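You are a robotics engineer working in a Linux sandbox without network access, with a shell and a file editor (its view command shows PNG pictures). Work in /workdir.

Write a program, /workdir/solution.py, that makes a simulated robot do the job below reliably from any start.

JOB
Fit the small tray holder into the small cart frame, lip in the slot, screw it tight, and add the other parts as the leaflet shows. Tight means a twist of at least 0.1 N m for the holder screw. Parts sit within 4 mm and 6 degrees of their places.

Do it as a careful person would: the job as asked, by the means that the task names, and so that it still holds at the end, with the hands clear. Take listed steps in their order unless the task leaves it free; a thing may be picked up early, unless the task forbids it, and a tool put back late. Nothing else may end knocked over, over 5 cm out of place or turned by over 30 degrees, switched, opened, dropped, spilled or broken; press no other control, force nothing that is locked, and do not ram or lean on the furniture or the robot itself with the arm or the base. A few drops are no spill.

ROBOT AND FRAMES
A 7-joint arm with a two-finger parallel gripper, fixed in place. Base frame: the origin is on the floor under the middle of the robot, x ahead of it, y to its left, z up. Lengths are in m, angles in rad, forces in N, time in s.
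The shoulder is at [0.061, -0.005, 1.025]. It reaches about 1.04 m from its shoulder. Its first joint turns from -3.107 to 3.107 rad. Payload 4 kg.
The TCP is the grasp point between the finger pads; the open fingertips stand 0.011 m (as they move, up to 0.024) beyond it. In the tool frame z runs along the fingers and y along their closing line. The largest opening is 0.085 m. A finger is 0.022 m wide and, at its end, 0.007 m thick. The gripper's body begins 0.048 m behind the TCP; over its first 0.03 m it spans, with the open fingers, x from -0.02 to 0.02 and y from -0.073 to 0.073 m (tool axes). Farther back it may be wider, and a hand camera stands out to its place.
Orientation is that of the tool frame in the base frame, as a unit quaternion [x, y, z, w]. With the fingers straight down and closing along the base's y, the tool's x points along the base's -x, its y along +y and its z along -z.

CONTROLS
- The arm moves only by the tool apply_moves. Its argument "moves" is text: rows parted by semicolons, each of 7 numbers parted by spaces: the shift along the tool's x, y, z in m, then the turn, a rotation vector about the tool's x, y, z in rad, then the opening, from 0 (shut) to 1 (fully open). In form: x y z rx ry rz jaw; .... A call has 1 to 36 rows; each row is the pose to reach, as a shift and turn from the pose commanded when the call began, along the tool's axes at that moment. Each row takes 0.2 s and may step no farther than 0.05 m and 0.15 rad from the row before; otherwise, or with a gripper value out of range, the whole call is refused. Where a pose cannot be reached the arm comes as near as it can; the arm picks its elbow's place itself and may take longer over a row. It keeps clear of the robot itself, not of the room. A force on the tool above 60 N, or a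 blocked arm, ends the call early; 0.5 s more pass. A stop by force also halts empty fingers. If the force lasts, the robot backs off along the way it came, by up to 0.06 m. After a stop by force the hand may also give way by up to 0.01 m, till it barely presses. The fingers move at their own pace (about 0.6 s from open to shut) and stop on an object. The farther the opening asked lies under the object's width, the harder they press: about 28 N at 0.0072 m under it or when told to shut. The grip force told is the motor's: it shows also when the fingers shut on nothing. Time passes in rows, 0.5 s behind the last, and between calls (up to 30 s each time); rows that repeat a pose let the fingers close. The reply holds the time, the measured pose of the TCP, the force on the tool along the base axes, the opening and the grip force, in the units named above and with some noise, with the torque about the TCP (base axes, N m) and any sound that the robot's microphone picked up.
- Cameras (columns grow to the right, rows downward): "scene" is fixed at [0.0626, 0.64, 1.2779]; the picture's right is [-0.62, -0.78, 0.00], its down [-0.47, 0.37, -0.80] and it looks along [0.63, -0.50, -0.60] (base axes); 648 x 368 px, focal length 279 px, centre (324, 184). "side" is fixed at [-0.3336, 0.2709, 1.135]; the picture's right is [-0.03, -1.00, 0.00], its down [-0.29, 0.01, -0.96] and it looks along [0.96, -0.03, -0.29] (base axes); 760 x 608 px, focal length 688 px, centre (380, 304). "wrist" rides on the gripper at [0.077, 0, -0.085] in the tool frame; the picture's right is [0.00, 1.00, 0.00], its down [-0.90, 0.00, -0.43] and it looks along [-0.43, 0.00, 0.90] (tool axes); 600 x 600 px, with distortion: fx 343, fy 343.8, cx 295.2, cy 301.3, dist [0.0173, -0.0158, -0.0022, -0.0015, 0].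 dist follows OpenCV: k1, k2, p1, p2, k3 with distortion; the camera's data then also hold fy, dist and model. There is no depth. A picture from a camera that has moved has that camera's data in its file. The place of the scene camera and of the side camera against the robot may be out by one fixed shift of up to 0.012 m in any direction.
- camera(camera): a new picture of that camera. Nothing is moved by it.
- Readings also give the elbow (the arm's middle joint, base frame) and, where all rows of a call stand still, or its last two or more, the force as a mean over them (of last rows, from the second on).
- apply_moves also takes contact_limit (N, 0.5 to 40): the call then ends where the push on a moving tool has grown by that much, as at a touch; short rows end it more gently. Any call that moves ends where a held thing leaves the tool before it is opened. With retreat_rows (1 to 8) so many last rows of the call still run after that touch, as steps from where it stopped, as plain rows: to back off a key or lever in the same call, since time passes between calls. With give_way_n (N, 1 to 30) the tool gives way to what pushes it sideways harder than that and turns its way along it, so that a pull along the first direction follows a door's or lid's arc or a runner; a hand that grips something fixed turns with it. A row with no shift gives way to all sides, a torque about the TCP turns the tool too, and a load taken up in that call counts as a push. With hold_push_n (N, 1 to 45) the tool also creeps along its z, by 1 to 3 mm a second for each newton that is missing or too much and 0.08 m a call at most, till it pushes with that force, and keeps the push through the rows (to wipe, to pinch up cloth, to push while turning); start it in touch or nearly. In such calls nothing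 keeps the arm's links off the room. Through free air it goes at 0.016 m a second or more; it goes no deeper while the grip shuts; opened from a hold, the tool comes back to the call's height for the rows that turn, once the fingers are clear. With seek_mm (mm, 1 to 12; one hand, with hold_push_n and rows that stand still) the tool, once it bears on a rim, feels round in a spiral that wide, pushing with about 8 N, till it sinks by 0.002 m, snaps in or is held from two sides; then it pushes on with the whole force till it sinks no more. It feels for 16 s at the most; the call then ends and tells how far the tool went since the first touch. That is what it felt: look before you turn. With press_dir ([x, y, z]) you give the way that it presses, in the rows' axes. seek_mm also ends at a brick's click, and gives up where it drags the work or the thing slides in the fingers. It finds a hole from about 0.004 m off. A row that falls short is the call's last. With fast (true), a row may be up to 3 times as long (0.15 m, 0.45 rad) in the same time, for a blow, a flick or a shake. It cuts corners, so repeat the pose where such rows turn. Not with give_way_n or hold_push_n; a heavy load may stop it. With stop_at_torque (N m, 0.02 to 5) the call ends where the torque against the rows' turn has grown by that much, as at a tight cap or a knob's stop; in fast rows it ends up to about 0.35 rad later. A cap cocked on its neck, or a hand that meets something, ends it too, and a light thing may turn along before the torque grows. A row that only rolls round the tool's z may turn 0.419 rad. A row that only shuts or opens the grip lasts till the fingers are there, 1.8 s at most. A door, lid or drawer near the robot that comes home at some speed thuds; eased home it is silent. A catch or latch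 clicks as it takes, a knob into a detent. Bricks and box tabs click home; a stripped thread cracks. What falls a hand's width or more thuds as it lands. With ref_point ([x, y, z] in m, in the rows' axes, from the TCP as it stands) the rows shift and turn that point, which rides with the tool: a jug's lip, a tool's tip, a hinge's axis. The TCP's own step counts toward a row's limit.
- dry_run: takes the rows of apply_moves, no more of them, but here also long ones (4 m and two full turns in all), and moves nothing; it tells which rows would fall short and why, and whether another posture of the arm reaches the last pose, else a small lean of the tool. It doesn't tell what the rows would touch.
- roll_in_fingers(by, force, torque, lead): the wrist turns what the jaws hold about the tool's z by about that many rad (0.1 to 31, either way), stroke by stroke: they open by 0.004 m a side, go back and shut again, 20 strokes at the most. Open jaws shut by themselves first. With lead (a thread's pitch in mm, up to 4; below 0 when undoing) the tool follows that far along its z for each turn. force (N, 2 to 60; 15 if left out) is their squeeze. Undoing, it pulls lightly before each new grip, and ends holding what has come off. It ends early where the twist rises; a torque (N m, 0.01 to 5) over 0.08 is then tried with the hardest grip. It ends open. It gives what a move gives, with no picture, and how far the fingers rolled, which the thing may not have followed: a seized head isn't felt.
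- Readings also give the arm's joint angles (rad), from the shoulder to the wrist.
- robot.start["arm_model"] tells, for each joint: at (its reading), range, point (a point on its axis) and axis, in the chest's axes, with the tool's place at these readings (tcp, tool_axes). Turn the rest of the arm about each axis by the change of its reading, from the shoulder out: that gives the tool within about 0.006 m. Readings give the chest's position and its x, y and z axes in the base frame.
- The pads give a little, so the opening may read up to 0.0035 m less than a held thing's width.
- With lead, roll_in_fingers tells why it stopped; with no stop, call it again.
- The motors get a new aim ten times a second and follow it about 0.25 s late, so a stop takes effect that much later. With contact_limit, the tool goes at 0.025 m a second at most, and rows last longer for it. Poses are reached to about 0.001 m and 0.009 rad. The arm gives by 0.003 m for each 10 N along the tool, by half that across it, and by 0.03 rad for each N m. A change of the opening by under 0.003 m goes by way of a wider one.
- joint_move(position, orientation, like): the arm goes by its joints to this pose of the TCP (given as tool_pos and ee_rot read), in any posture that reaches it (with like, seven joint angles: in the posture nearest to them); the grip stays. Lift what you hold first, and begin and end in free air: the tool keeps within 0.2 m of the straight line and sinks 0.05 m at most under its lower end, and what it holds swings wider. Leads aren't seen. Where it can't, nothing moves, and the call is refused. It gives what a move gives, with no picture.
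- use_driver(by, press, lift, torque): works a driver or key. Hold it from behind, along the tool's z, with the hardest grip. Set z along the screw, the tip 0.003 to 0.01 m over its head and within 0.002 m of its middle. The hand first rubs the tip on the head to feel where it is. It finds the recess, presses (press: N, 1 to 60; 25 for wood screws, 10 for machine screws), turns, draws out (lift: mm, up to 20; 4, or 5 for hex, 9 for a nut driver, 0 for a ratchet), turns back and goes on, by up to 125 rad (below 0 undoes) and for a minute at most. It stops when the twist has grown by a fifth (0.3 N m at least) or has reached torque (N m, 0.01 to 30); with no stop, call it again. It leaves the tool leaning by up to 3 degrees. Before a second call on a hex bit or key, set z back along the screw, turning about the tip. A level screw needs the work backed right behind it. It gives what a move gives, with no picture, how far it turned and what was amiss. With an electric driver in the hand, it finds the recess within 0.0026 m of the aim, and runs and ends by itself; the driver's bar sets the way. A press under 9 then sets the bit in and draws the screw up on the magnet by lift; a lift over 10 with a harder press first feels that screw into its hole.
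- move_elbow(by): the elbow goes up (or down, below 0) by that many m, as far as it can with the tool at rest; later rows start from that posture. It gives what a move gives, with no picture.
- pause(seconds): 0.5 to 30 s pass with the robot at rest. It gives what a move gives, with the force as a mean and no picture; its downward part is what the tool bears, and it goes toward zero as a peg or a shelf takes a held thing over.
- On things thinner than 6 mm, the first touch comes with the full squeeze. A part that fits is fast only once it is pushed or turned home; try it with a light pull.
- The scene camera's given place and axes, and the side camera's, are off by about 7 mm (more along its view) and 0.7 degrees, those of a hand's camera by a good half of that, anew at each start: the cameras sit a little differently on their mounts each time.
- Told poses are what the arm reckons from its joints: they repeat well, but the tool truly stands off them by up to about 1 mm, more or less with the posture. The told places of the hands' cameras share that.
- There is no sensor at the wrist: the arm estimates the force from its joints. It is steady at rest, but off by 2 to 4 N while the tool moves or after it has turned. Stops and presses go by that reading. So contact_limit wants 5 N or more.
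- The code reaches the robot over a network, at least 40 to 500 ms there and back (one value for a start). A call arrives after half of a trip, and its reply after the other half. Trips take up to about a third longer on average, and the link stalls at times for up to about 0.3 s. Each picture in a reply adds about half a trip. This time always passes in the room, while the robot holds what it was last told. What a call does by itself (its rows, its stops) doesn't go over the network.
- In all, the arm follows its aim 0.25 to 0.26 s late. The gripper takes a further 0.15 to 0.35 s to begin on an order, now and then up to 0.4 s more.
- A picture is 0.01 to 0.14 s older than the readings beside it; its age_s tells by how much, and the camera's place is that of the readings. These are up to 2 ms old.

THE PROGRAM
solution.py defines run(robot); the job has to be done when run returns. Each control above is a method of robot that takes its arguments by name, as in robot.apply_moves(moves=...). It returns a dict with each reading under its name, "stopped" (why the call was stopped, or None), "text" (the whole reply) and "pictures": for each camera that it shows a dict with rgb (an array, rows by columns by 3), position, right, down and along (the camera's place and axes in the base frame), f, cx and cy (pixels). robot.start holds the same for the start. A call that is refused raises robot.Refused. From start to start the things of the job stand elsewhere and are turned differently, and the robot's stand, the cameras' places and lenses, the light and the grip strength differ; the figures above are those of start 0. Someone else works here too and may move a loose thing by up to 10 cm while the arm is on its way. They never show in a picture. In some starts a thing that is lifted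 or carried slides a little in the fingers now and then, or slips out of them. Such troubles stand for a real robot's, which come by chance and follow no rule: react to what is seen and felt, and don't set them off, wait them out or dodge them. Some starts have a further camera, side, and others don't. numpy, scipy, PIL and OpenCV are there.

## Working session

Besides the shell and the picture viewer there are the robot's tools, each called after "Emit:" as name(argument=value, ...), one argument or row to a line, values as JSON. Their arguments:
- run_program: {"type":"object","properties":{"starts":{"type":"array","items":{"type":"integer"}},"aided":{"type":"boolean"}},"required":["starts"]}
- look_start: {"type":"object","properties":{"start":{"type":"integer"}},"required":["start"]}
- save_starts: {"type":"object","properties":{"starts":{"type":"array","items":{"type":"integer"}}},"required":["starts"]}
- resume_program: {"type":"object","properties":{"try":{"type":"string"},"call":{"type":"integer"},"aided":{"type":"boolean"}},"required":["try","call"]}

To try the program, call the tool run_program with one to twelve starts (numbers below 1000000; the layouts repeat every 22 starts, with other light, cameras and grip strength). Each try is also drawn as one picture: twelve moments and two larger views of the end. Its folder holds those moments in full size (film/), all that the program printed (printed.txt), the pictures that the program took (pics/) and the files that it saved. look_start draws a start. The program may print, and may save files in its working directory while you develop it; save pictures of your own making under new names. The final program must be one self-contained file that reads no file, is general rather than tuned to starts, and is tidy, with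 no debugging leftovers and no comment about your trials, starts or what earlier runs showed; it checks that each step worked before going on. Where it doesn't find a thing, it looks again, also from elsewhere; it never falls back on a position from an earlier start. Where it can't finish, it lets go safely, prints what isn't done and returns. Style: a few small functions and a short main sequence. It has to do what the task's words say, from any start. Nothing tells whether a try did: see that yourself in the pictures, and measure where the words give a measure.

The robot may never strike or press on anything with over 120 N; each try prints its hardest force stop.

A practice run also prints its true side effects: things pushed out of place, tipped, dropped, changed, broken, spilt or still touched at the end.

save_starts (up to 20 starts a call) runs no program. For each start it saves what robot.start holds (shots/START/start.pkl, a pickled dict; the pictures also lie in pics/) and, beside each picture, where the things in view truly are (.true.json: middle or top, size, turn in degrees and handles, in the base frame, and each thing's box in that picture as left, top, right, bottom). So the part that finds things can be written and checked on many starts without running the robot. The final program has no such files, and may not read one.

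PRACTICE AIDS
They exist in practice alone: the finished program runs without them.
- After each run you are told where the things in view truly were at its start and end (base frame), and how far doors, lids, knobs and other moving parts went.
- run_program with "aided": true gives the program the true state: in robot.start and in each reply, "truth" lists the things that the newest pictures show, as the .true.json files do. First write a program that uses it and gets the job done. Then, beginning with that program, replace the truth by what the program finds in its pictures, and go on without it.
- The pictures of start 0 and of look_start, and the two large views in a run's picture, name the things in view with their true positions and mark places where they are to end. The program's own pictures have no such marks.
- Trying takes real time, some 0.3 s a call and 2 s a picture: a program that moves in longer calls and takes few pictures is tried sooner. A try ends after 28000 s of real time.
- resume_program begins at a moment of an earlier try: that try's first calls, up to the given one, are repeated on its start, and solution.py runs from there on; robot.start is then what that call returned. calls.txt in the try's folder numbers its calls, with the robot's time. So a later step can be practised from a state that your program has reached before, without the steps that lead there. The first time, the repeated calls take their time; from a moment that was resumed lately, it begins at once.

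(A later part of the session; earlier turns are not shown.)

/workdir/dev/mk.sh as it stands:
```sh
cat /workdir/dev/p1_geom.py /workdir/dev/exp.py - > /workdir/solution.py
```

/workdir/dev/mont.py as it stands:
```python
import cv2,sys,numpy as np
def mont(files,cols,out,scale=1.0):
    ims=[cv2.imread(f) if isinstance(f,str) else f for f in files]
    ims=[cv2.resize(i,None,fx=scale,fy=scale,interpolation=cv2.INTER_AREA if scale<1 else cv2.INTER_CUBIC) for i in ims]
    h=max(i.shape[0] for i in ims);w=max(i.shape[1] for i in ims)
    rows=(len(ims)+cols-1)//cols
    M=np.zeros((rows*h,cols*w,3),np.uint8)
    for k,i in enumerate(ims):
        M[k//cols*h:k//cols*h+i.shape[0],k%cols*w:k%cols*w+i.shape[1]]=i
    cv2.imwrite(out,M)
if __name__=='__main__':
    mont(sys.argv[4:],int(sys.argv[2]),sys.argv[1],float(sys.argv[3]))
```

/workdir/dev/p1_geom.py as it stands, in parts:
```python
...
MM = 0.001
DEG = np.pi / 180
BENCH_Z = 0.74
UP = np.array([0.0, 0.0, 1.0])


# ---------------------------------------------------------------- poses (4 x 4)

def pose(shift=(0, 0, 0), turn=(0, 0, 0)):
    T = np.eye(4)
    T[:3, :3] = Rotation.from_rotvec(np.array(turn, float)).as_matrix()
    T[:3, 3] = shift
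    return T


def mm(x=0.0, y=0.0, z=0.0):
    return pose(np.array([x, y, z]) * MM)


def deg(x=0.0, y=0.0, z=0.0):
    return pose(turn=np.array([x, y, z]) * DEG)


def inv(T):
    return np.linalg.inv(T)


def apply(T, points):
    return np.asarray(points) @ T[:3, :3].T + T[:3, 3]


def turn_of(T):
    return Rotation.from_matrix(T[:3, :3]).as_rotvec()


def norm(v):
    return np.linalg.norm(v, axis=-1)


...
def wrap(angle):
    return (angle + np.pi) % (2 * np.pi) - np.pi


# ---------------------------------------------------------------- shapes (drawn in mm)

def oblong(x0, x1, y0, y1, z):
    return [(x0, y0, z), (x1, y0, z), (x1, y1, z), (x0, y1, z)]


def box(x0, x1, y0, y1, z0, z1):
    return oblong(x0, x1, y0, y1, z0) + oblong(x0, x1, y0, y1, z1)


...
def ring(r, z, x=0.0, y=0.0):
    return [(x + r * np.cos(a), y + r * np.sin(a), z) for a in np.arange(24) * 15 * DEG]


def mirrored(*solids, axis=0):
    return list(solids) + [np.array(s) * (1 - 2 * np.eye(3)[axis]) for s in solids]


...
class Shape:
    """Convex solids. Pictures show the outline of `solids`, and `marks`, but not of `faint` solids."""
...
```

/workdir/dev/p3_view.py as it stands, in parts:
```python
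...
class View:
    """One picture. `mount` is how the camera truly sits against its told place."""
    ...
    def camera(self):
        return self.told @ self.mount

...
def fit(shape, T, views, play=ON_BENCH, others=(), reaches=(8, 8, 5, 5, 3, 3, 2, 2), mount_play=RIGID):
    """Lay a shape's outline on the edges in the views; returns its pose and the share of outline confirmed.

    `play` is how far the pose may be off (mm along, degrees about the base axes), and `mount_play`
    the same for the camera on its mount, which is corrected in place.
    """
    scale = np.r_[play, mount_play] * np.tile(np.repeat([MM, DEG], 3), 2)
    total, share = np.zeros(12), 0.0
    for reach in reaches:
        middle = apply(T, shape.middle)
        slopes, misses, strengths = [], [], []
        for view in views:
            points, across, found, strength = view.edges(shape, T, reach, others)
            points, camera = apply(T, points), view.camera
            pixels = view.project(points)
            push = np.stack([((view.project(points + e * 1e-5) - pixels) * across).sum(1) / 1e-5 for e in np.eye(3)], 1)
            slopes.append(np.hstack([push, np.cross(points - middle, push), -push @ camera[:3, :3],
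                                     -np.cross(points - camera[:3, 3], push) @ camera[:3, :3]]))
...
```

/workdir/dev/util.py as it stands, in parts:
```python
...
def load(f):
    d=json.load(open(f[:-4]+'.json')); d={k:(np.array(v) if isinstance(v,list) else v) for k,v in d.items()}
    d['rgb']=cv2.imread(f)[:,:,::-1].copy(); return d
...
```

View /tmp/a.png

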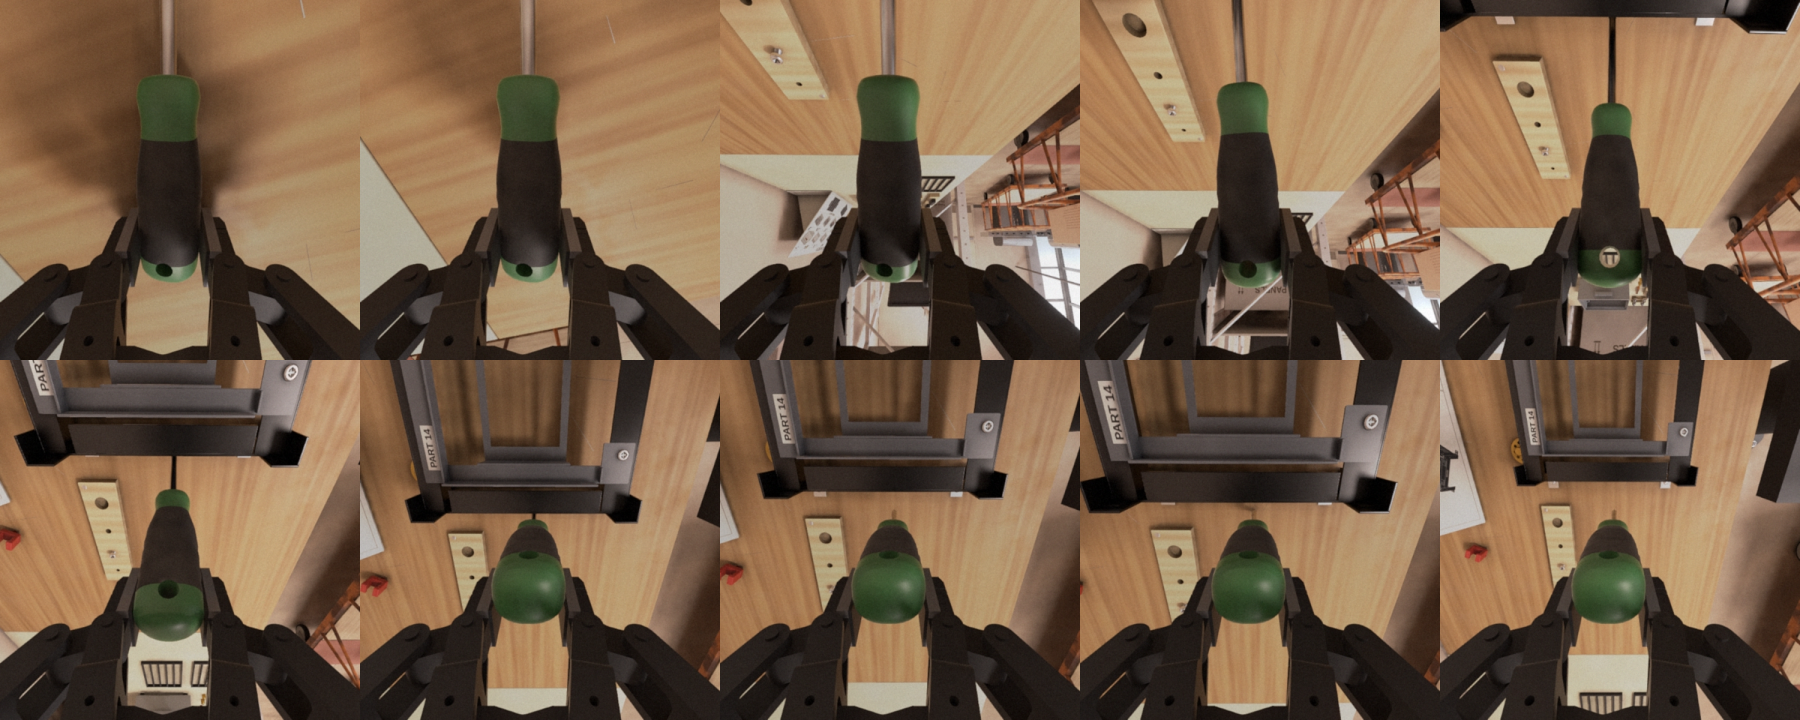

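```bash
cd /workdir
python3 - <<'E'
import pickle,numpy as np
for s in range(0,40,3):
    d=pickle.load(open(f'shots/{s}/start.pkl','rb')); print(s,d['chest position'],d['tool_pos'],d['joint angles'],np.round(d['pictures']['scene']['position'],2))
print(d['arm_model'])
E
cat > dev/p4_arm.py <<'E'


# ---------------------------------------------------------------- the arm

class Fault(Exception):
    """A step did not work out."""


def need(condition, trouble):
    if not condition:
        raise Fault(trouble)


def fingertip(width):
    """How far the fingertips stand beyond the TCP (mm) at an opening (mm)."""
    return np.sqrt(57.15 ** 2 - (width / 2 - 5.4) ** 2) - 32.45


@lru_cache(None)
def fingers(width):
    h, t = width / 2, fingertip(width)
    return Shape(faint=mirrored(
        box(-11, 11, h, h + 7.5, t - 20, t), box(-11, 11, h, h + 14, t - 38, t - 22) + oblong(-11, 11, h, h + 7, t - 12),
        oblong(-14, 14, h, h + 18, t - 36) + oblong(-20, 20, h, h + 32, t - 46) + box(-20, 20, 6, 68, -95, -62 - h / 3), axis=1)
        + [box(-20, 20, -40, 40, -95, -55), ring(39, -75) + ring(39, -100)], step=5)


WRIST = Shape(faint=[ring(40, -88) + ring(52, -97) + ring(52, -330), box(40, 104, -24, 24, -130, -76)], step=10)


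def hand(T, width):
    return [(fingers(round(width)), T), (WRIST, T)]


def facing(heading):
    """Fingers straight down, with the camera toward a heading (degrees)."""
    return deg(z=heading) @ deg(x=180)


def polar(T):
    """A tool pose as azimuth, radius, height, roll against the azimuth, and lean about two axes."""
    x, y, _ = T[:3, 3] - SHOULDER
    quat = Rotation.from_matrix((T @ facing(0))[:3, :3]).as_quat()
    azimuth, heading = np.arctan2(y, x), 2 * np.arctan2(quat[2], quat[3])
    return np.r_[azimuth, np.hypot(x, y), T[2, 3], wrap(heading - azimuth), turn_of(facing(heading / DEG).T @ T)[:2]]


def from_polar(azimuth, radius, height, roll, *lean):
    return (pose(SHOULDER * [1, 1, 0], azimuth * UP) @ pose((radius, 0, height))
            @ facing(roll / DEG) @ pose(turn=(*lean, 0)))


def reachable(T):
    """Whether the arm, elbow up, takes a tool pose well inside its joints' ranges."""
    wrist = T[:3, 3] - HAND_LENGTH * T[:3, 2] - SHOULDER
    span = norm(wrist)
    if not 0.258 < span < 0.722 or abs(polar(T)[3]) > 3.0:
        return False
    pitch = np.arccos(wrist[2] / span) + np.arccos((span ** 2 + FOREARM ** 2 - UPPER_ARM ** 2) / (2 * span * FOREARM))
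    R = (pose(turn=np.arctan2(wrist[1], wrist[0]) * UP) @ pose(turn=(0, pitch, 0))).T @ T
    return abs(np.arctan2(R[1, 2], R[0, 2])) < 1.9 and R[2, 2] > np.cos(1.97) and abs(np.arctan2(R[2, 1], R[2, 0])) < 3.0


class Arm:
    """Moves, grips and looks. `at` is the measured pose of the tool and `aim` the commanded one."""

    def __init__(self, robot):
        self.robot, self.mount, self.opening, self.aim = robot, np.eye(4), 85, None
        self.read(robot.start)

    def read(self, reply):
        self.at = pose(reply["tool_pos"], Rotation.from_quat(reply["ee_rot"]).as_rotvec())
        self.width, self.last_joint = reply["grip_width"] / MM, reply["joint angles"][6]
        aim = self.at if self.aim is None else self.aim
        self.aim = (pose(np.clip((aim - self.at)[:3, 3], -0.6 * MM, 0.6 * MM)) @ self.at
                    @ pose(turn=np.clip(turn_of(inv(self.at) @ aim), -0.006, 0.006)))
        return reply.get("stopped")

    def rows(self, poses, **options):
        steps = [inv(self.aim) @ T for T in poses]
        moves = "; ".join(" ".join(f"{v:.6f}" for v in (*T[:3, 3], *turn_of(T), self.opening / 85)) for T in steps)
        reply = self.robot.apply_moves(moves=moves, **options)
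        self.aim = poses[-1]
        return self.read(reply)

    def path(self, goal, step):
        """Poses that lead to the goal round the robot's column, without overwinding the wrist."""
        a, b = polar(self.aim), polar(goal)
        a[3] = b[3] + wrap(a[3] - b[3]) if abs(wrap(a[3] - b[3])) < 0.15 else self.last_joint + wrap(a[3] - self.last_joint)
        change = b - a
        shift = norm(change[:3] * [max(a[1], b[1]), 1, 1])
        turn = np.hypot(change[0] + change[3], norm(change[4:]))
        count = int(max(shift / (step * MM), turn / 0.11)) + 1
        return [from_polar(*(a + change * k / count)) for k in range(1, count + 1)]

    def move(self, goal, step=35, **options):
        """Go toward a pose in steps of so many mm; returns why the arm stopped early, if it did."""
        poses = self.path(goal, step) + [goal]
        while poses:
            stopped = self.rows(poses[:26], **options)
            if stopped or len(poses) <= 26:
                return stopped
            need(norm((self.at - poses[25])[:3, 3]) < 0.1, "the way is out of reach")
            poses = self.path(goal, step) + [goal]

    def go(self, goal, step=35, **options):
        """Go to a pose that has to be reached."""
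        for _ in range(3):
            stopped = self.move(goal, step, **options)
            need(not stopped, stopped)
            if close(self.at, goal, 1.5, 1.2):
                return
            self.read(self.robot.move_elbow(by=0.2))
        raise Fault("a pose is out of reach")

    def jaw(self, opening):
        self.opening = opening
        self.rows([self.aim])
        return self.width

    def look(self):
        picture = self.robot.camera(camera="wrist")["pictures"]["wrist"]
        return View(picture, self.mount, hand(self.at, self.width)[:1])
E
python3 - <<'E'
import re
p='/workdir/dev/p1_geom.py'; s=open(p).read()
s=s.replace('''UP = np.array([0.0, 0.0, 1.0])
''','''UP = np.array([0.0, 0.0, 1.0])
SHOULDER = np.array([0.061, -0.005, 1.025])
UPPER_ARM, FOREARM, HAND_LENGTH = 0.4208, 0.3143, 0.3095
''')
s=s.replace('''

# ---------------------------------------------------------------- shapes''','''

def close(A, B, shift, turn):
    """Whether two poses agree within so many mm and degrees."""
    return norm((A - B)[:3, 3]) < shift * MM and norm(turn_of(inv(A) @ B)) < turn * DEG


# ---------------------------------------------------------------- shapes''')
open(p,'w').write(s+'\n')
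p='/workdir/dev/p2_shapes.py'; s=open(p).read()
s=s.replace('\n\n\nBLOCK','\nBLOCK')
s+='''DRIVER = Shape([ring(0.8, 0) + ring(3, 4) + ring(3, 99), ring(9, 99) + ring(12, 102) + ring(13, 108) + ring(12.3, 122),
                ring(12.3, 122) + ring(14.8, 135) + ring(16.3, 147) + ring(16.7, 190) + ring(14.5, 198) + ring(7, 204)], step=3)


'''
open(p,'w').write(s)
p='/workdir/dev/p3_view.py'; s=open(p).read()
s=s.replace("middle = apply(T, shape.middle)","middle = T[:3, 3]")
open(p,'w').write(s.rstrip()+'\n')
E
cat > dev/exp2.py <<'E'
F=mm(479.9,44.24,740)@deg(z=-90.03)
M10=pose(np.array([3.56,-0.22,4.38])*MM,np.array([0.46,0.12,-0.21])*DEG)
np.set_printoptions(suppress=True,precision=1,linewidth=170)
def P6(T): return np.r_[T[:3,3]*1000,turn_of(T)/DEG]
class X(Arm):
    def __init__(s,robot):
        if 'tool_pos' not in robot.start: robot.start.update(robot.pause(seconds=.5))
        Arm.__init__(s,robot); s.mount[:]=M10; s.opening=s.width if s.o['gripper_force']<2 else 0; s.opening=min(85,s.opening)
    def read(s,o): s.o=o; return Arm.read(s,o)
    def say(s,t=''):
        o=s.o; print(t,'pos',np.round(apply(inv(F),s.at[:3,3])*1000,1),'F',o['ft_force'],o['wrist_torque'],'w',o['grip_width'],o['gripper_force'],{k:(v[:70] if isinstance(v,str) and 'in row' in v else v) for k,v in o.items() if v is not None and 'in row' not in k and k not in ('text','truth','pictures','elbow','chest axes','chest position','joint angles','ee_rot',"joints allow a turn about the tool's z of",'tool_pos','ft_force','wrist_torque','grip_width','gripper_force','mean force','stops so far')})
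    def over(s,G,z=0.93):
        s.go(mm(z=max(0,z-s.aim[2,3])*1000)@s.aim); s.go(mm(z=(z-G[2,3])*1000)@G)
    def truth(s,*names):
        o=s.robot.camera(camera='wrist')
        for t in o.get('truth',[]):
            if any(n in t['name'] for n in names): print('   T',t['name'],np.round(apply(inv(F),t['centre'])*1000),'yaw',t['yaw']+90,'tilt',t['tilt'])
        return View(o['pictures']['wrist'],s.mount,hand(s.at,s.width)[:1])
E
echo 'cat /workdir/dev/p[1-4]_*.py /workdir/dev/exp2.py - > /workdir/solution.py' > dev/mk.sh
sh dev/mk.sh <<'E'
def run(robot):
    a=X(robot); a.go(mm(z=60)@a.aim); a.jaw(55); D=mm(528,497,740)@deg(z=-18)
    G=D@mm(-78,0,26)@facing(0); a.over(G); a.go(G); a.jaw(0); a.go(mm(z=60)@G,10)
    W=F@mm(-123,-10,55); L=177
    def P(e,lean,back=0): return W@mm(-L*np.cos(e*DEG)-back,0,L*np.sin(e*DEG))@facing(0)@deg(y=-lean)
    a.over(P(50,50,15),.96); a.go(P(50,50,15))
    a.go(P(50,50)); a.rows([P(50+40*u,50-50*u) for u in np.linspace(0,.6,14)[1:]]); a.say('arc'); a.truth('driver')
    a.go(P(74,20,50),10); a.go(a.aim@deg(y=-18)); v=a.truth('driver')
    T=a.at@mm(10,0,17)@deg(y=38)@mm(6,0,167)@deg(x=180)
    print('guess',P6(inv(F)@T)); T,sh=fit(DRIVER,T,[v],play=(8,8,5,4,4,.01),reaches=(16,16,8,8,5,5,3,3,2,2)); print('fit',P6(inv(F)@T),sh); H=inv(a.at)@T
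    a.go(F@mm(-150,-10,12)@inv(H)); a.move(F@mm(-150,-10,-12)@inv(H),1.5,contact_limit=6); a.say('touch'); v=a.truth('driver')
    T=a.at@H; print(P6(inv(F)@T)); T[2,3]=BENCH_Z; T,sh=fit(DRIVER,T,[v],play=(8,8,.01,4,4,.01)); print('fit',P6(inv(F)@T),sh); H=inv(a.at)@T
    G=F@mm(106,0,90)@inv(H); a.over(G,G[2,3]+.04); a.go(G); a.truth('driver')
    a.move(F@mm(106,0,-5)@inv(H),4,contact_limit=8); a.say('in'); a.truth('driver'); a.jaw(60); a.truth('driver')
    a.go(a.aim@mm(z=-20)); a.go(F@mm(106,0,204+45)@facing(0)); a.truth('driver'); a.go(F@mm(106,0,178)@facing(0),10); a.jaw(0); a.say('regrip'); a.truth('driver')
    a.go(F@mm(106,0,178+125)@facing(0),10); a.truth('driver'); robot.pause(seconds=.5)
E
```

```text
0 [0.0001, -0.0001, 1.0247] [0.4846, -0.0992, 1.0803] [0.119, 0.312, 0.503, 1.403, -0.15, 1.466, -2.763] [0.06 0.64 1.28]
3 [-0.0001, 0.0001, 1.0248] [0.2511, -0.3402, 1.0914] [-1.049, 0.185, 0.021, 1.504, -0.005, 1.45, -2.073] [ 0.22 -0.64  1.43]
6 [0.0, -0.0001, 1.0247] [0.4269, 0.1716, 1.0881] [-0.106, 0.298, -0.742, 1.45, 0.201, 1.468, 2.508] [ 0.06 -0.64  1.28]
9 [0.0, -0.0, 1.0246] [0.4934, -0.2282, 1.0686] [-0.119, 0.466, 0.623, 1.246, -0.267, 1.51, -2.435] [0.07 0.5  1.44]
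12 [0.0, -0.0001, 1.0248] [0.3267, -0.2844, 1.0396] [-0.81, 0.209, 0.012, 1.642, -0.003, 1.29, -2.318] [ 0.4  -0.49  1.43]
15 [-0.0002, -0.0002, 1.0248] [0.4971, -0.2188, 1.0486] [-0.134, 0.463, 0.548, 1.3, -0.237, 1.443, -2.477] [ 0.41 -0.64  1.43]
18 [-0.0001, 0.0001, 1.0248] [0.262, -0.271, 1.1227] [-0.918, 0.054, 0.019, 1.559, -0.002, 1.527, -2.208] [ 0.41 -0.49  1.43]
21 [0.0001, 0.0, 1.0248] [0.4207, -0.1841, 1.12] [-0.105, 0.222, 0.49, 1.388, -0.105, 1.555, -2.557] [0.23 0.49 1.43]
24 [0.0001, -0.0, 1.0249] [0.3527, 0.2949, 1.1107] [0.789, 0.243, 0.003, 1.37, -0.002, 1.529, 2.358] [0.41 0.64 1.28]
27 [0.0002, 0.0002, 1.0248] [0.5226, 0.1487, 1.082] [-0.143, 0.541, -0.838, 1.183, 0.394, 1.574, 2.525] [ 0.4  -0.64  1.43]
30 [-0.0, 0.0001, 1.0248] [0.1647, 0.3385, 1.1166] [1.26, 0.096, -0.009, 1.532, 0.0, 1.513, 1.873] [ 0.39 -0.64  1.44]
33 [0.0001, -0.0003, 1.0249] [0.4956, -0.0515, 1.037] [-0.869, 0.866, -1.648, 1.468, 0.871, 1.695, 2.466] [0.22 0.49 1.44]
36 [0.0001, 0.0001, 1.0248] [0.4512, 0.0903, 1.0541] [-0.391, 0.332, -0.845, 1.552, 0.25, 1.368, 2.669] [ 0.22 -0.64  1.43]
39 [0.0, 0.0001, 1.0247] [0.4451, 0.0194, 1.1037] [-0.845, 0.536, -1.501, 1.454, 0.536, 1.634, 2.536] [ 0.4  -0.49  1.43]
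{'at': [-0.84526, 0.53599, -1.50098, 1.45421, 0.53582, 1.63415, 2.53509], 'range': [[-3.05433, 3.05433], [-2.19911, 2.19911], [-3.05433, 3.05433], [0.03491, 2.53073], [-3.05433, 3.05433], [-2.04204, 2.04204], [-3.05433, 3.05433]], 'point': [[0.06, 0.0, -0.1284], [0.056, -0.0036, 0.0], [0.1225, -0.0882, 0.1809], [0.1905, -0.1642, 0.365], [0.3582, -0.0413, 0.3817], [0.4449, 0.019, 0.3885], [0.445, 0.0193, 0.2211]], 'axis': [[0.0, 0.0, 1.0], [0.7482, 0.6635, 0.0], [-0.3389, 0.3821, -0.8597], [-0.5169, 0.6879, 0.5095], [-0.8202, -0.5685, -0.0646], [-0.5697, 0.8219, 0.0001], [-0.001, -0.0008, 1.0]], 'slides': [False, False, False, False, False, False, False], 'tcp': [0.4451, 0.0194, 0.079], 'tool_axes': [[-1.0, 0.0004, -0.001], [0.0004, 1.0, 0.0008], [0.001, 0.0008, -1.0]]}
```

Emit:
resume_program(
  try="012_start10",
  call=66,
  aided=true,
)

```text
start 10: the program crashed; ended at 312 s after 7 calls; force stops 0; side effects: none; picture: runs/018_start10/film.png
truly, at the start (base frame, m): small tray holder middle [0.406, 0.334, 0.769], turned -85.0 degrees; grease cup middle [0.37, -0.215, 0.755], turned 115.0 degrees; foil insert middle [0.32, -0.361, 0.756], turned -65.0 degrees; small drip tray middle [0.575, -0.264, 0.763], turned 178.0 degrees; drain strainer middle [0.622, 0.126, 0.754], turned 5.0 degrees; holder screw middle [0.327, 0.092, 0.751], turned 14.0 degrees; holder screw middle [0.488, 0.088, 0.751], turned 43.0 degrees; hose clip middle [0.745, 0.313, 0.757], turned 63.0 degrees; grease catcher leaflet middle [0.818, 0.044, 0.873], turned -90.0 degrees
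truly, at the end (base frame, m): small tray holder middle [0.476, 0.045, 0.816], turned -90.0 degrees; grease cup middle [0.37, -0.215, 0.755], turned 115.0 degrees; foil insert middle [0.32, -0.361, 0.756], turned -65.0 degrees; small drip tray middle [0.575, -0.264, 0.763], turned 178.0 degrees; hose clip middle [0.745, 0.313, 0.757], turned 63.0 degrees; cross screwdriver middle [0.527, 0.511, 0.755], turned -16.0 degrees; small grate middle [0.514, 0.916, 0.745], turned 0.0 degrees; small grate middle [0.346, 0.916, 0.745], turned 0.0 degrees
Traceback (most recent call last):
  File "solution.py", line 421, in run
    G=D@mm(-78,0,26)@facing(0); a.over(G); a.go(G); a.jaw(0); a.go(mm(z=60)@G,10)
                                                              ~~~~^^^^^^^^^^^^^^^
  File "solution.py", line 387, in go
    need(not stopped, stopped)
    ~~~~^^^^^^^^^^^^^^^^^^^^^^
  File "solution.py", line 288, in need
    raise Fault(trouble)
<run_path>.Fault: stopped in row 8: the held thing left the tool; the commanded pose is now the measured one
```

```bash
cd /workdir; python3 dev/mont.py /tmp/a.png 5 0.55 $(ls runs/018_start10/pics/*wrist.png | tail -9)
```

```text
ls: cannot access 'runs/018_start10/pics/*wrist.png': No such file or directory
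Traceback (most recent call last):
  File "/workdir/dev/mont.py", line 12, in <module>
    mont(sys.argv[4:],int(sys.argv[2]),sys.argv[1],float(sys.argv[3]))
    ~~~~^^^^^^^^^^^^^^^^^^^^^^^^^^^^^^^^^^^^^^^^^^^^^^^^^^^^^^^^^^^^^^
  File "/workdir/dev/mont.py", line 5, in mont
    h=max(i.shape[0] for i in ims);w=max(i.shape[1] for i in ims)
ValueError: max() iterable argument is empty
```

View /tmp/a.png

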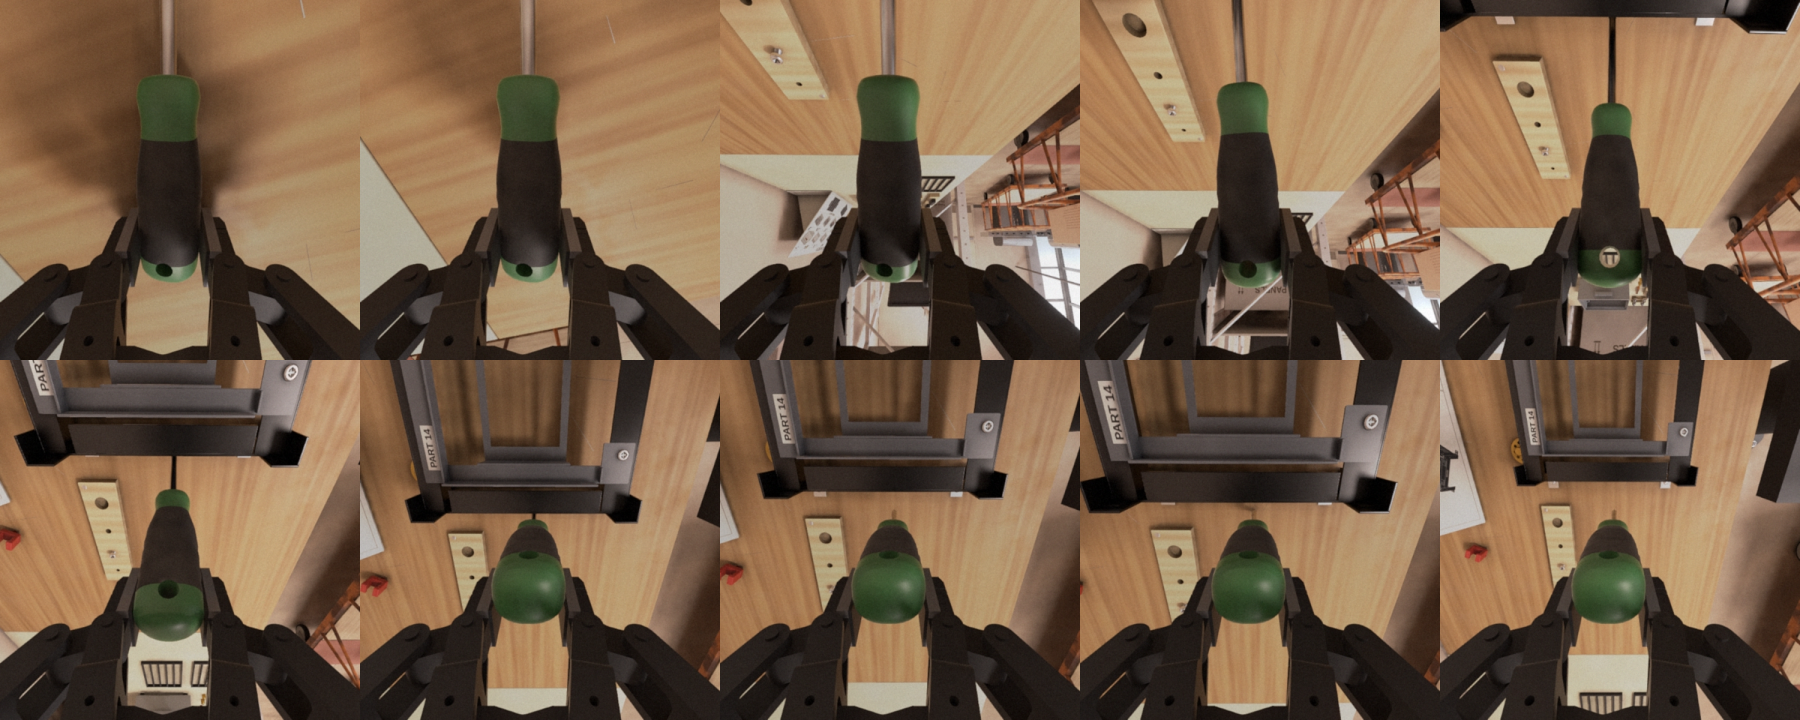

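Emit:
resume_program(
  try="012_start10",
  call=66,
  aided=true,
)

```text
start 10: the program ran to its end; ended at 357 s after 36 calls; force stops 0; side effects: none; picture: runs/019_start10/film.png
truly, at the start (base frame, m): small tray holder middle [0.406, 0.334, 0.769], turned -85.0 degrees; grease cup middle [0.37, -0.215, 0.755], turned 115.0 degrees; foil insert middle [0.32, -0.361, 0.756], turned -65.0 degrees; small drip tray middle [0.575, -0.264, 0.763], turned 178.0 degrees; drain strainer middle [0.622, 0.126, 0.754], turned 5.0 degrees; holder screw middle [0.327, 0.092, 0.751], turned 14.0 degrees; holder screw middle [0.488, 0.088, 0.751], turned 43.0 degrees; hose clip middle [0.745, 0.313, 0.757], turned 63.0 degrees; grease catcher leaflet middle [0.818, 0.044, 0.873], turned -90.0 degrees
truly, at the end (base frame, m): small tray holder middle [0.476, 0.045, 0.816], turned -90.0 degrees; grease cup middle [0.37, -0.215, 0.755], turned 115.0 degrees; foil insert middle [0.32, -0.361, 0.756], turned -65.0 degrees; small drip tray middle [0.575, -0.264, 0.763], turned 178.0 degrees; drain strainer middle [0.622, 0.126, 0.754], turned 5.0 degrees; holder screw middle [0.38, 0.102, 0.82], turned -84.0 degrees; hose clip middle [0.745, 0.313, 0.757], turned 63.0 degrees; cross screwdriver middle [0.475, 0.211, 0.802], turned 97.0 degrees; grease catcher leaflet middle [0.818, 0.044, 0.873], turned -90.0 degrees
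arc pos [-172.3   -9.4  225.5] F [-0.1, 1.9, -1.2] [0.29, 0.08, -0.01] w 0.0319 24.5 {'clock': 322.9}
   T cross screwdriver [-144.  -10.  143.] yaw -1.0 tilt 72
   T cross screwdriver [-220.  -11.  138.] yaw -37.0 tilt 89
guess [-217.5  -10.    38.     0.    -0.2    0. ]
fit [-229.8   -9.4   36.3    0.1    2.4    0. ] 0.8947368421052632
touch pos [-149.6  -10.8  199.8] F [0.0, 0.1, 0.1] [-0.03, -0.07, 0.01] w 0.0 20.1 {'stopped': 'stopped in row 1: the held thing left the tool; the commanded pose is ', 'clock': 329.7}
   T cross screwdriver [-167.   -5.   62.] yaw 187.0 tilt 132
[-150.8  -10.5   11.4   -0.     0.3   -0. ]
fit [-156.1  -11.4    0.    -0.1    2.3   -0. ] 0.20567375886524822
   T cross screwdriver [-167.   -5.   62.] yaw 187.0 tilt 132
in pos [104.1  -0.4 194.5] F [1.0, 1.5, -0.3] [-0.15, 0.08, 0.14] w 0.0 20.0 {'clock': 341.7}
   T cross screwdriver [-167.   -5.   62.] yaw 187.0 tilt 132
   T cross screwdriver [-167.   -5.   62.] yaw 187.0 tilt 132
   T cross screwdriver [-167.   -5.   62.] yaw 187.0 tilt 132
regrip pos [106.1  -0.4 177.8] F [0.8, -0.6, -0.6] [-0.13, -0.04, -0.06] w 0.0 18.8 {'clock': 351.8}
   T cross screwdriver [-167.   -5.   62.] yaw 187.0 tilt 132
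   T cross screwdriver [-167.   -5.   62.] yaw 187.0 tilt 132
```

```bash
cd /workdir; python3 dev/mont.py /tmp/a.png 3 0.6 $(ls runs/019_start10/pics/*wrist.png | head -3); sed -n 66,86p runs/019_start10/calls.txt | tr '\n' '|'
```

```text
66 295.7 s pause|67 297.0 s apply_moves|68 298.7 s apply_moves|69 299.8 s apply_moves|70 305.6 s apply_moves|71 307.5 s apply_moves|72 309.5 s apply_moves|73 311.8 s apply_moves|74 313.6 s apply_moves|75 317.3 s apply_moves|76 318.4 s apply_moves|77 319.5 s apply_moves|78 322.9 s apply_moves|79 323.1 s camera|80 325.4 s apply_moves|81 326.9 s apply_moves|82 327.1 s camera|83 328.8 s apply_moves|84 329.7 s apply_moves|85 329.9 s camera|86 331.8 s apply_moves|
```

View /tmp/a.png

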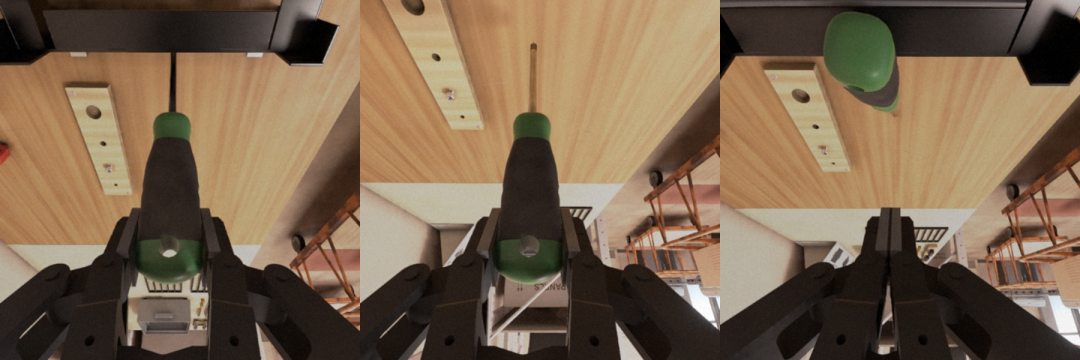

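```bash
cd /workdir; sh dev/mk.sh <<'E'
def run(robot):
    a=X(robot); v=a.truth('driver')
    T=a.at@mm(10,0,17)@deg(y=38)@mm(0,0,167)@deg(x=180)
    print('guess',P6(inv(F)@T)); T,sh=fit(DRIVER,T,[v],play=(8,8,5,4,4,.01),reaches=(16,16,8,8,5,5,3,3,2,2)); print('fit',P6(inv(F)@T),sh); H=inv(a.at)@T
    a.go(F@mm(-230,-10,12)@inv(H)); a.move(F@mm(-230,-10,-12)@inv(H),1.5,contact_limit=6); a.say('touch'); v=a.truth('driver')
    T=a.at@H; print(P6(inv(F)@T)); T[2,3]=BENCH_Z; T,sh=fit(DRIVER,T,[v],play=(8,8,.01,4,4,.01)); print('fit',P6(inv(F)@T),sh); H=inv(a.at)@T; print('pinch in tool',P6(H@mm(z=177)))
    G=F@mm(106,0,90)@inv(H); a.over(G,G[2,3]+.04); a.go(G); a.truth('driver')
    a.move(F@mm(106,0,-5)@inv(H),4,contact_limit=8); a.say('in'); a.truth('driver'); a.jaw(60); a.truth('driver')
    a.go(a.aim@mm(z=-20)); a.go(F@mm(106,0,204+45)@facing(0)); a.truth('driver'); a.go(F@mm(106,0,178)@facing(0),10); a.jaw(0); a.say('regrip'); a.truth('driver')
    a.go(F@mm(106,0,178+125)@facing(0),10); a.truth('driver'); robot.pause(seconds=.5)
E
```

```text
(no output)
```

Emit:
resume_program(
  try="019_start10",
  call=81,
  aided=true,
)

```text
start 10: the program ran to its end; ended at 364 s after 23 calls; force stops 0; side effects: none; picture: runs/020_start10/film.png
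truly, at the start (base frame, m): small tray holder middle [0.406, 0.334, 0.769], turned -85.0 degrees; grease cup middle [0.37, -0.215, 0.755], turned 115.0 degrees; foil insert middle [0.32, -0.361, 0.756], turned -65.0 degrees; small drip tray middle [0.575, -0.264, 0.763], turned 178.0 degrees; drain strainer middle [0.622, 0.126, 0.754], turned 5.0 degrees; holder screw middle [0.327, 0.092, 0.751], turned 14.0 degrees; holder screw middle [0.488, 0.088, 0.751], turned 43.0 degrees; hose clip middle [0.745, 0.313, 0.757], turned 63.0 degrees; grease catcher leaflet middle [0.818, 0.044, 0.873], turned -90.0 degrees
truly, at the end (base frame, m): small tray holder middle [0.476, 0.045, 0.816], turned -90.0 degrees; grease cup middle [0.37, -0.215, 0.755], turned 115.0 degrees; foil insert middle [0.32, -0.361, 0.756], turned -65.0 degrees; small drip tray middle [0.575, -0.264, 0.763], turned 178.0 degrees; drain strainer middle [0.622, 0.126, 0.754], turned 5.0 degrees; holder screw middle [0.38, 0.102, 0.82], turned -84.0 degrees; hose clip middle [0.745, 0.313, 0.757], turned 63.0 degrees; grease catcher leaflet middle [0.818, 0.044, 0.873], turned -90.0 degrees
   T cross screwdriver [-243.    3.   15.] yaw 9.0 tilt 0
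guess [-224.5  -10.3   38.2   -0.1    0.    -0.5]
fit [-234.4   -8.3   29.8    0.9   -1.5   -0.5] 0.24305555555555555
touch pos [-212.7   -8.   182.4] F [-1.2, 1.5, 0.5] [-0.02, -0.14, -0.12] w 0.0 20.4 {'clock': 333.0}
   T cross screwdriver [-243.    3.   15.] yaw 9.0 tilt 0
[-230.3   -9.2  -12.2    0.1   -0.     0.4]
fit [-229.7   -8.2   -0.     0.5   -1.2    0.4] 0.15328467153284672
pinch in tool [ -12.5    1.6   17.4 -167.5    0.7   62.2]
in pos [126.3   2.2 176.6] F [0.3, 0.3, 0.1] [-0.19, 0.03, 0.09] w 0.0 19.9 {'clock': 348.2}
   T cross screwdriver [-243.    3.   15.] yaw 9.0 tilt 0
   T cross screwdriver [-243.    3.   15.] yaw 9.0 tilt 0
   T cross screwdriver [-243.    3.   15.] yaw 9.0 tilt 0
regrip pos [106.8   0.7 178.3] F [-0.6, 0.4, 0.3] [-0.27, 0.05, -0.03] w 0.0 19.1 {'clock': 358.6}
   T cross screwdriver [-243.    3.   15.] yaw 9.0 tilt 0
```

```bash
cd /workdir; python3 dev/mont.py /tmp/a.png 4 0.55 $(ls runs/020_start10/pics/*wrist.png | tail -8); tail -1 runs/020_start10/calls.txt
```

```text
104 364.0 s pause
```

View /tmp/a.png

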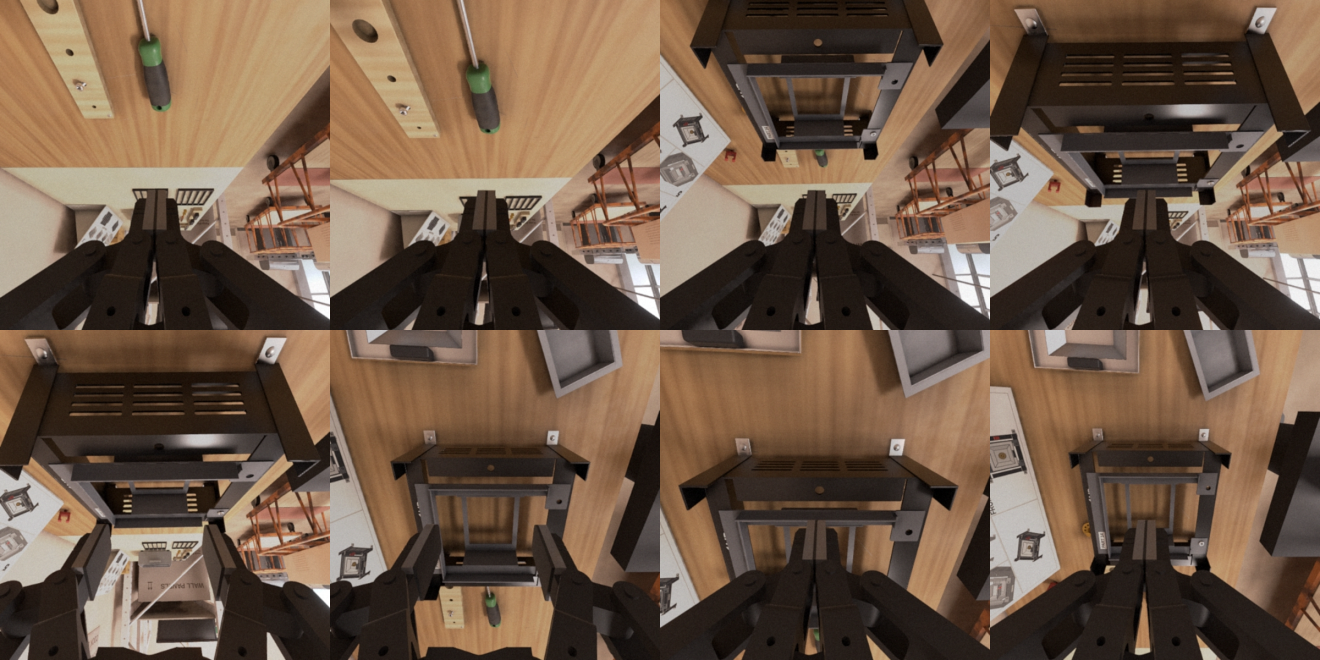

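```bash
cd /workdir; sed -n 70,83p runs/020_start10/calls.txt | tr '\n' '|'; sh dev/mk.sh <<'E'
def drv(robot):
    for t in robot.camera(camera='wrist')['truth']:
        if 'driver' in t['name']: return pose(t['centre'])@deg(z=t['yaw'])@deg(y=t['tilt'])
def run(robot):
    a=X(robot); a.opening=55; a.go(from_polar(.7,.42,1.12,0,0,.2)); D=D0=drv(robot)
    for x in (-78,-52,-78,-52):
        G=pose(D[:3,3])@deg(z=np.arctan2(D[1,0],D[0,0])/DEG)@mm(x,0,11)@facing(0); a.over(G,.88); a.go(G); w=a.jaw(0); t0=a.o['clock']; s=None; log=[]
        for d in ((0,0,80),(0,-150,140),(50,0,140),(0,-150,140),(0,0,90),(0,0,10),(0,0,0)):
            s=a.move(mm(*d)@G,20)
            if s: break
            if d[2] in (80,10): log.append(P6(inv(a.at)@drv(robot)@deg(x=180))[[0,2,4]])
        print('x',x,'w',w,a.width,'t %.0f'%(a.o['clock']-t0),s and s[:50],*log); a.jaw(55); a.go(mm(z=200)@G); D=drv(robot)
E
```

```text
70 305.6 s apply_moves|71 307.5 s apply_moves|72 309.5 s apply_moves|73 311.8 s apply_moves|74 313.6 s apply_moves|75 317.5 s apply_moves|76 318.6 s apply_moves|77 319.8 s apply_moves|78 323.1 s apply_moves|79 323.3 s camera|80 325.6 s apply_moves|81 327.1 s apply_moves|82 327.4 s camera|83 328.6 s apply_moves|
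```

Emit:
run_program(
  starts=[10,1,12,21,18],
  aided=true,
)

```text
start 10: the program crashed; ended at 6 s after 2 calls; force stops 0; side effects: none; picture: runs/021_start10/film.png
truly, at the start (base frame, m): small tray holder middle [0.406, 0.334, 0.769], turned -85.0 degrees; grease cup middle [0.37, -0.215, 0.755], turned 115.0 degrees; foil insert middle [0.32, -0.361, 0.756], turned -65.0 degrees; small drip tray middle [0.575, -0.264, 0.763], turned 178.0 degrees; drain strainer middle [0.622, 0.126, 0.754], turned 5.0 degrees; holder screw middle [0.327, 0.092, 0.751], turned 14.0 degrees; holder screw middle [0.488, 0.088, 0.751], turned 43.0 degrees; hose clip middle [0.745, 0.313, 0.757], turned 63.0 degrees; grease catcher leaflet middle [0.818, 0.044, 0.873], turned -90.0 degrees
truly, at the end (base frame, m): small tray holder middle [0.406, 0.334, 0.769], turned -85.0 degrees; grease cup middle [0.37, -0.215, 0.755], turned 115.0 degrees; foil insert middle [0.32, -0.361, 0.756], turned -65.0 degrees; small drip tray middle [0.575, -0.264, 0.763], turned 178.0 degrees; drain strainer middle [0.622, 0.126, 0.754], turned 5.0 degrees; holder screw middle [0.327, 0.092, 0.751], turned 14.0 degrees; holder screw middle [0.488, 0.088, 0.751], turned 43.0 degrees; hose clip middle [0.745, 0.313, 0.757], turned 63.0 degrees
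Traceback (most recent call last):
  File "solution.py", line 425, in run
    G=pose(D[:3,3])@deg(z=np.arctan2(D[1,0],D[0,0])/DEG)@mm(x,0,11)@facing(0); a.over(G,.88); a.go(G); w=a.jaw(0); t0=a.o['clock']; s=None; log=[]
           ~^^^^^^
TypeError: 'NoneType' object is not subscriptable

start 1: the program crashed; ended at 17 s after 9 calls; force stops 0; side effects: none; picture: runs/021_start1/film.png
truly, at the start (base frame, m): small tray holder middle [0.482, 0.229, 0.769], turned 92.0 degrees; grease cup middle [0.456, -0.266, 0.755], turned 25.0 degrees; foil insert middle [0.507, -0.518, 0.756], turned 20.0 degrees; small drip tray middle [0.725, -0.398, 0.763], turned -104.0 degrees; drain strainer middle [0.675, 0.372, 0.754], turned -57.0 degrees; holder screw middle [0.511, 0.08, 0.751], turned 129.0 degrees; holder screw middle [0.631, 0.014, 0.751], turned -120.0 degrees; hose clip middle [0.652, -0.021, 0.757], turned -89.0 degrees
truly, at the end (base frame, m): small tray holder middle [0.482, 0.229, 0.769], turned 92.0 degrees; grease cup middle [0.456, -0.266, 0.755], turned 25.0 degrees; foil insert middle [0.507, -0.518, 0.756], turned 20.0 degrees; small drip tray middle [0.725, -0.398, 0.763], turned -104.0 degrees; drain strainer middle [0.675, 0.372, 0.754], turned -57.0 degrees; holder screw middle [0.511, 0.08, 0.751], turned 129.0 degrees; hose clip middle [0.652, -0.021, 0.757], turned -89.0 degrees; cross screwdriver middle [0.51, 0.394, 0.755], turned 25.0 degrees
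Traceback (most recent call last):
  File "solution.py", line 425, in run
    G=pose(D[:3,3])@deg(z=np.arctan2(D[1,0],D[0,0])/DEG)@mm(x,0,11)@facing(0); a.over(G,.88); a.go(G); w=a.jaw(0); t0=a.o['clock']; s=None; log=[]
                                                                               ~~~~~~^^^^^^^
  File "solution.py", line 413, in over
    s.go(mm(z=max(0,z-s.aim[2,3])*1000)@s.aim); s.go(mm(z=(z-G[2,3])*1000)@G)
                                                ~~~~^^^^^^^^^^^^^^^^^^^^^^^^^
  File "solution.py", line 391, in go
    raise Fault("a pose is out of reach")
<run_path>.Fault: a pose is out of reach

start 12: the program ran to its end; ended at 112 s after 67 calls; force stops 0; side effects: none; picture: runs/021_start12/film.png
truly, at the start (base frame, m): small tray holder middle [0.445, 0.185, 0.769], turned 87.0 degrees; grease cup middle [0.545, -0.139, 0.755], turned 151.0 degrees; foil insert middle [0.538, -0.561, 0.756], turned -97.0 degrees; small drip tray middle [0.458, -0.354, 0.763], turned -153.0 degrees; drain strainer middle [0.538, 0.046, 0.754], turned -108.0 degrees; holder screw middle [0.513, -0.046, 0.751], turned -127.0 degrees; holder screw middle [0.755, 0.229, 0.751], turned 50.0 degrees; hose clip middle [0.664, -0.116, 0.757], turned -103.0 degrees
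truly, at the end (base frame, m): small tray holder middle [0.444, 0.183, 0.769], turned 86.0 degrees; grease cup middle [0.545, -0.139, 0.755], turned 151.0 degrees; foil insert middle [0.538, -0.561, 0.756], turned -97.0 degrees; small drip tray middle [0.458, -0.354, 0.763], turned -153.0 degrees; drain strainer middle [0.538, 0.046, 0.754], turned -108.0 degrees; holder screw middle [0.513, -0.046, 0.751], turned -127.0 degrees; holder screw middle [0.755, 0.229, 0.751], turned 50.0 degrees; hose clip middle [0.664, -0.116, 0.757], turned -103.0 degrees; cross screwdriver middle [0.567, 0.358, 0.755], turned 27.0 degrees
x -78 w 33.599999999999994 33.599999999999994 t 16 None [78.8 11.5 -0.7] [79.2 11.4 -1. ]
x -52 w 33.099999999999994 33.099999999999994 t 16 None [53.  10.5 -3. ] [53.  10.2 -3. ]
x -78 w 33.099999999999994 33.099999999999994 t 16 None [78.5 11.1 -0.9] [78.3 11.3 -2.1]
x -52 w 33.099999999999994 33.099999999999994 t 16 None [52.  10.5 -0.8] [51.7 11.  -1. ]

start 21: the program crashed; ended at 42 s after 27 calls; force stops 0; side effects: gc holder is still touched; picture: runs/021_start21/film.png
truly, at the start (base frame, m): small tray holder middle [0.341, 0.302, 0.769], turned -58.0 degrees; grease cup middle [0.618, -0.072, 0.755], turned 112.0 degrees; foil insert middle [0.704, -0.195, 0.756], turned -27.0 degrees; small drip tray middle [0.857, -0.039, 0.763], turned -121.0 degrees; drain strainer middle [0.657, 0.118, 0.754], turned -23.0 degrees; holder screw middle [0.497, 0.499, 0.751], turned -37.0 degrees; holder screw middle [0.524, 0.567, 0.751], turned -84.0 degrees; hose clip middle [0.585, 0.432, 0.757], turned -92.0 degrees
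truly, at the end (base frame, m): small tray holder middle [0.351, 0.311, 0.799], turned -54.0 degrees; grease cup middle [0.618, -0.072, 0.755], turned 112.0 degrees; foil insert middle [0.704, -0.195, 0.756], turned -27.0 degrees; small drip tray middle [0.857, -0.039, 0.763], turned -121.0 degrees; drain strainer middle [0.657, 0.118, 0.754], turned -23.0 degrees; holder screw middle [0.497, 0.499, 0.751], turned -37.0 degrees; holder screw middle [0.524, 0.567, 0.751], turned -84.0 degrees; hose clip middle [0.585, 0.432, 0.757], turned -92.0 degrees; cross screwdriver middle [0.239, 0.414, 0.755], turned 47.0 degrees
x -78 w 33.7 33.2 t 14 None [78.2 10.7  0. ] [77.3 10.7  0.1]
Traceback (most recent call last):
  File "solution.py", line 425, in run
    G=pose(D[:3,3])@deg(z=np.arctan2(D[1,0],D[0,0])/DEG)@mm(x,0,11)@facing(0); a.over(G,.88); a.go(G); w=a.jaw(0); t0=a.o['clock']; s=None; log=[]
                                                                                              ~~~~^^^
  File "solution.py", line 391, in go
    raise Fault("a pose is out of reach")
<run_path>.Fault: a pose is out of reach

start 18: the program crashed; ended at 20 s after 11 calls; force stops 0; side effects: gc holder is still touched; picture: runs/021_start18/film.png
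truly, at the start (base frame, m): small tray holder middle [0.374, 0.126, 0.769], turned -92.0 degrees; grease cup middle [0.42, -0.349, 0.755], turned 50.0 degrees; foil insert middle [0.342, -0.561, 0.756], turned -19.0 degrees; small drip tray middle [0.593, -0.429, 0.763], turned 1.0 degrees; drain strainer middle [0.527, -0.171, 0.754], turned -127.0 degrees; holder screw middle [0.509, -0.077, 0.751], turned -101.0 degrees; holder screw middle [0.512, 0.162, 0.751], turned 15.0 degrees; hose clip middle [0.398, -0.014, 0.757], turned -146.0 degrees
truly, at the end (base frame, m): small tray holder middle [0.374, 0.126, 0.769], turned -92.0 degrees; grease cup middle [0.42, -0.349, 0.755], turned 50.0 degrees; foil insert middle [0.342, -0.561, 0.756], turned -19.0 degrees; small drip tray middle [0.593, -0.429, 0.763], turned 1.0 degrees; drain strainer middle [0.527, -0.171, 0.754], turned -127.0 degrees; holder screw middle [0.509, -0.077, 0.751], turned -101.0 degrees; holder screw middle [0.512, 0.162, 0.751], turned 15.0 degrees; hose clip middle [0.398, -0.014, 0.757], turned -146.0 degrees; cross screwdriver middle [0.465, 0.269, 0.755], turned 2.0 degrees
Traceback (most recent call last):
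  File "solution.py", line 425, in run
    G=pose(D[:3,3])@deg(z=np.arctan2(D[1,0],D[0,0])/DEG)@mm(x,0,11)@facing(0); a.over(G,.88); a.go(G); w=a.jaw(0); t0=a.o['clock']; s=None; log=[]
                                                                                              ~~~~^^^
  File "solution.py", line 391, in go
    raise Fault("a pose is out of reach")
<run_path>.Fault: a pose is out of reach
```

```bash
cd /workdir; cat runs/021_start1/calls.txt | tr '\n' '|'; sh dev/mk.sh <<'E'
def run(robot):
    a=X(robot); a.opening=55; a.go(from_polar(.7,.42,1.12,0,0,.2))
    G=mm(510,394,755)@deg(z=25)@mm(-78,0,125)@facing(0)
    for H in (G,G,G,mm(z=-20)@G,mm(z=-20)@G,mm(x=2,z=-20)@G,mm(100,-300,100)@G,mm(100,-300,100)@G):
        a.move(H); print(P6(inv(H)@a.at),a.o['joint angles'],a.o['ft_force'],end=' '); a.read(robot.pause(seconds=1)); print(P6(inv(H)@a.at))
    a.read(robot.move_elbow(by=.2)); print(P6(inv(H)@a.at),a.o['joint angles']); a.say()
E
```

```text
1 5.6 s apply_moves|2 6.1 s camera|3 7.9 s apply_moves|4 10.3 s apply_moves|5 11.8 s move_elbow|6 13.1 s apply_moves|7 14.5 s move_elbow|8 15.7 s apply_moves|9 17.1 s move_elbow|
```

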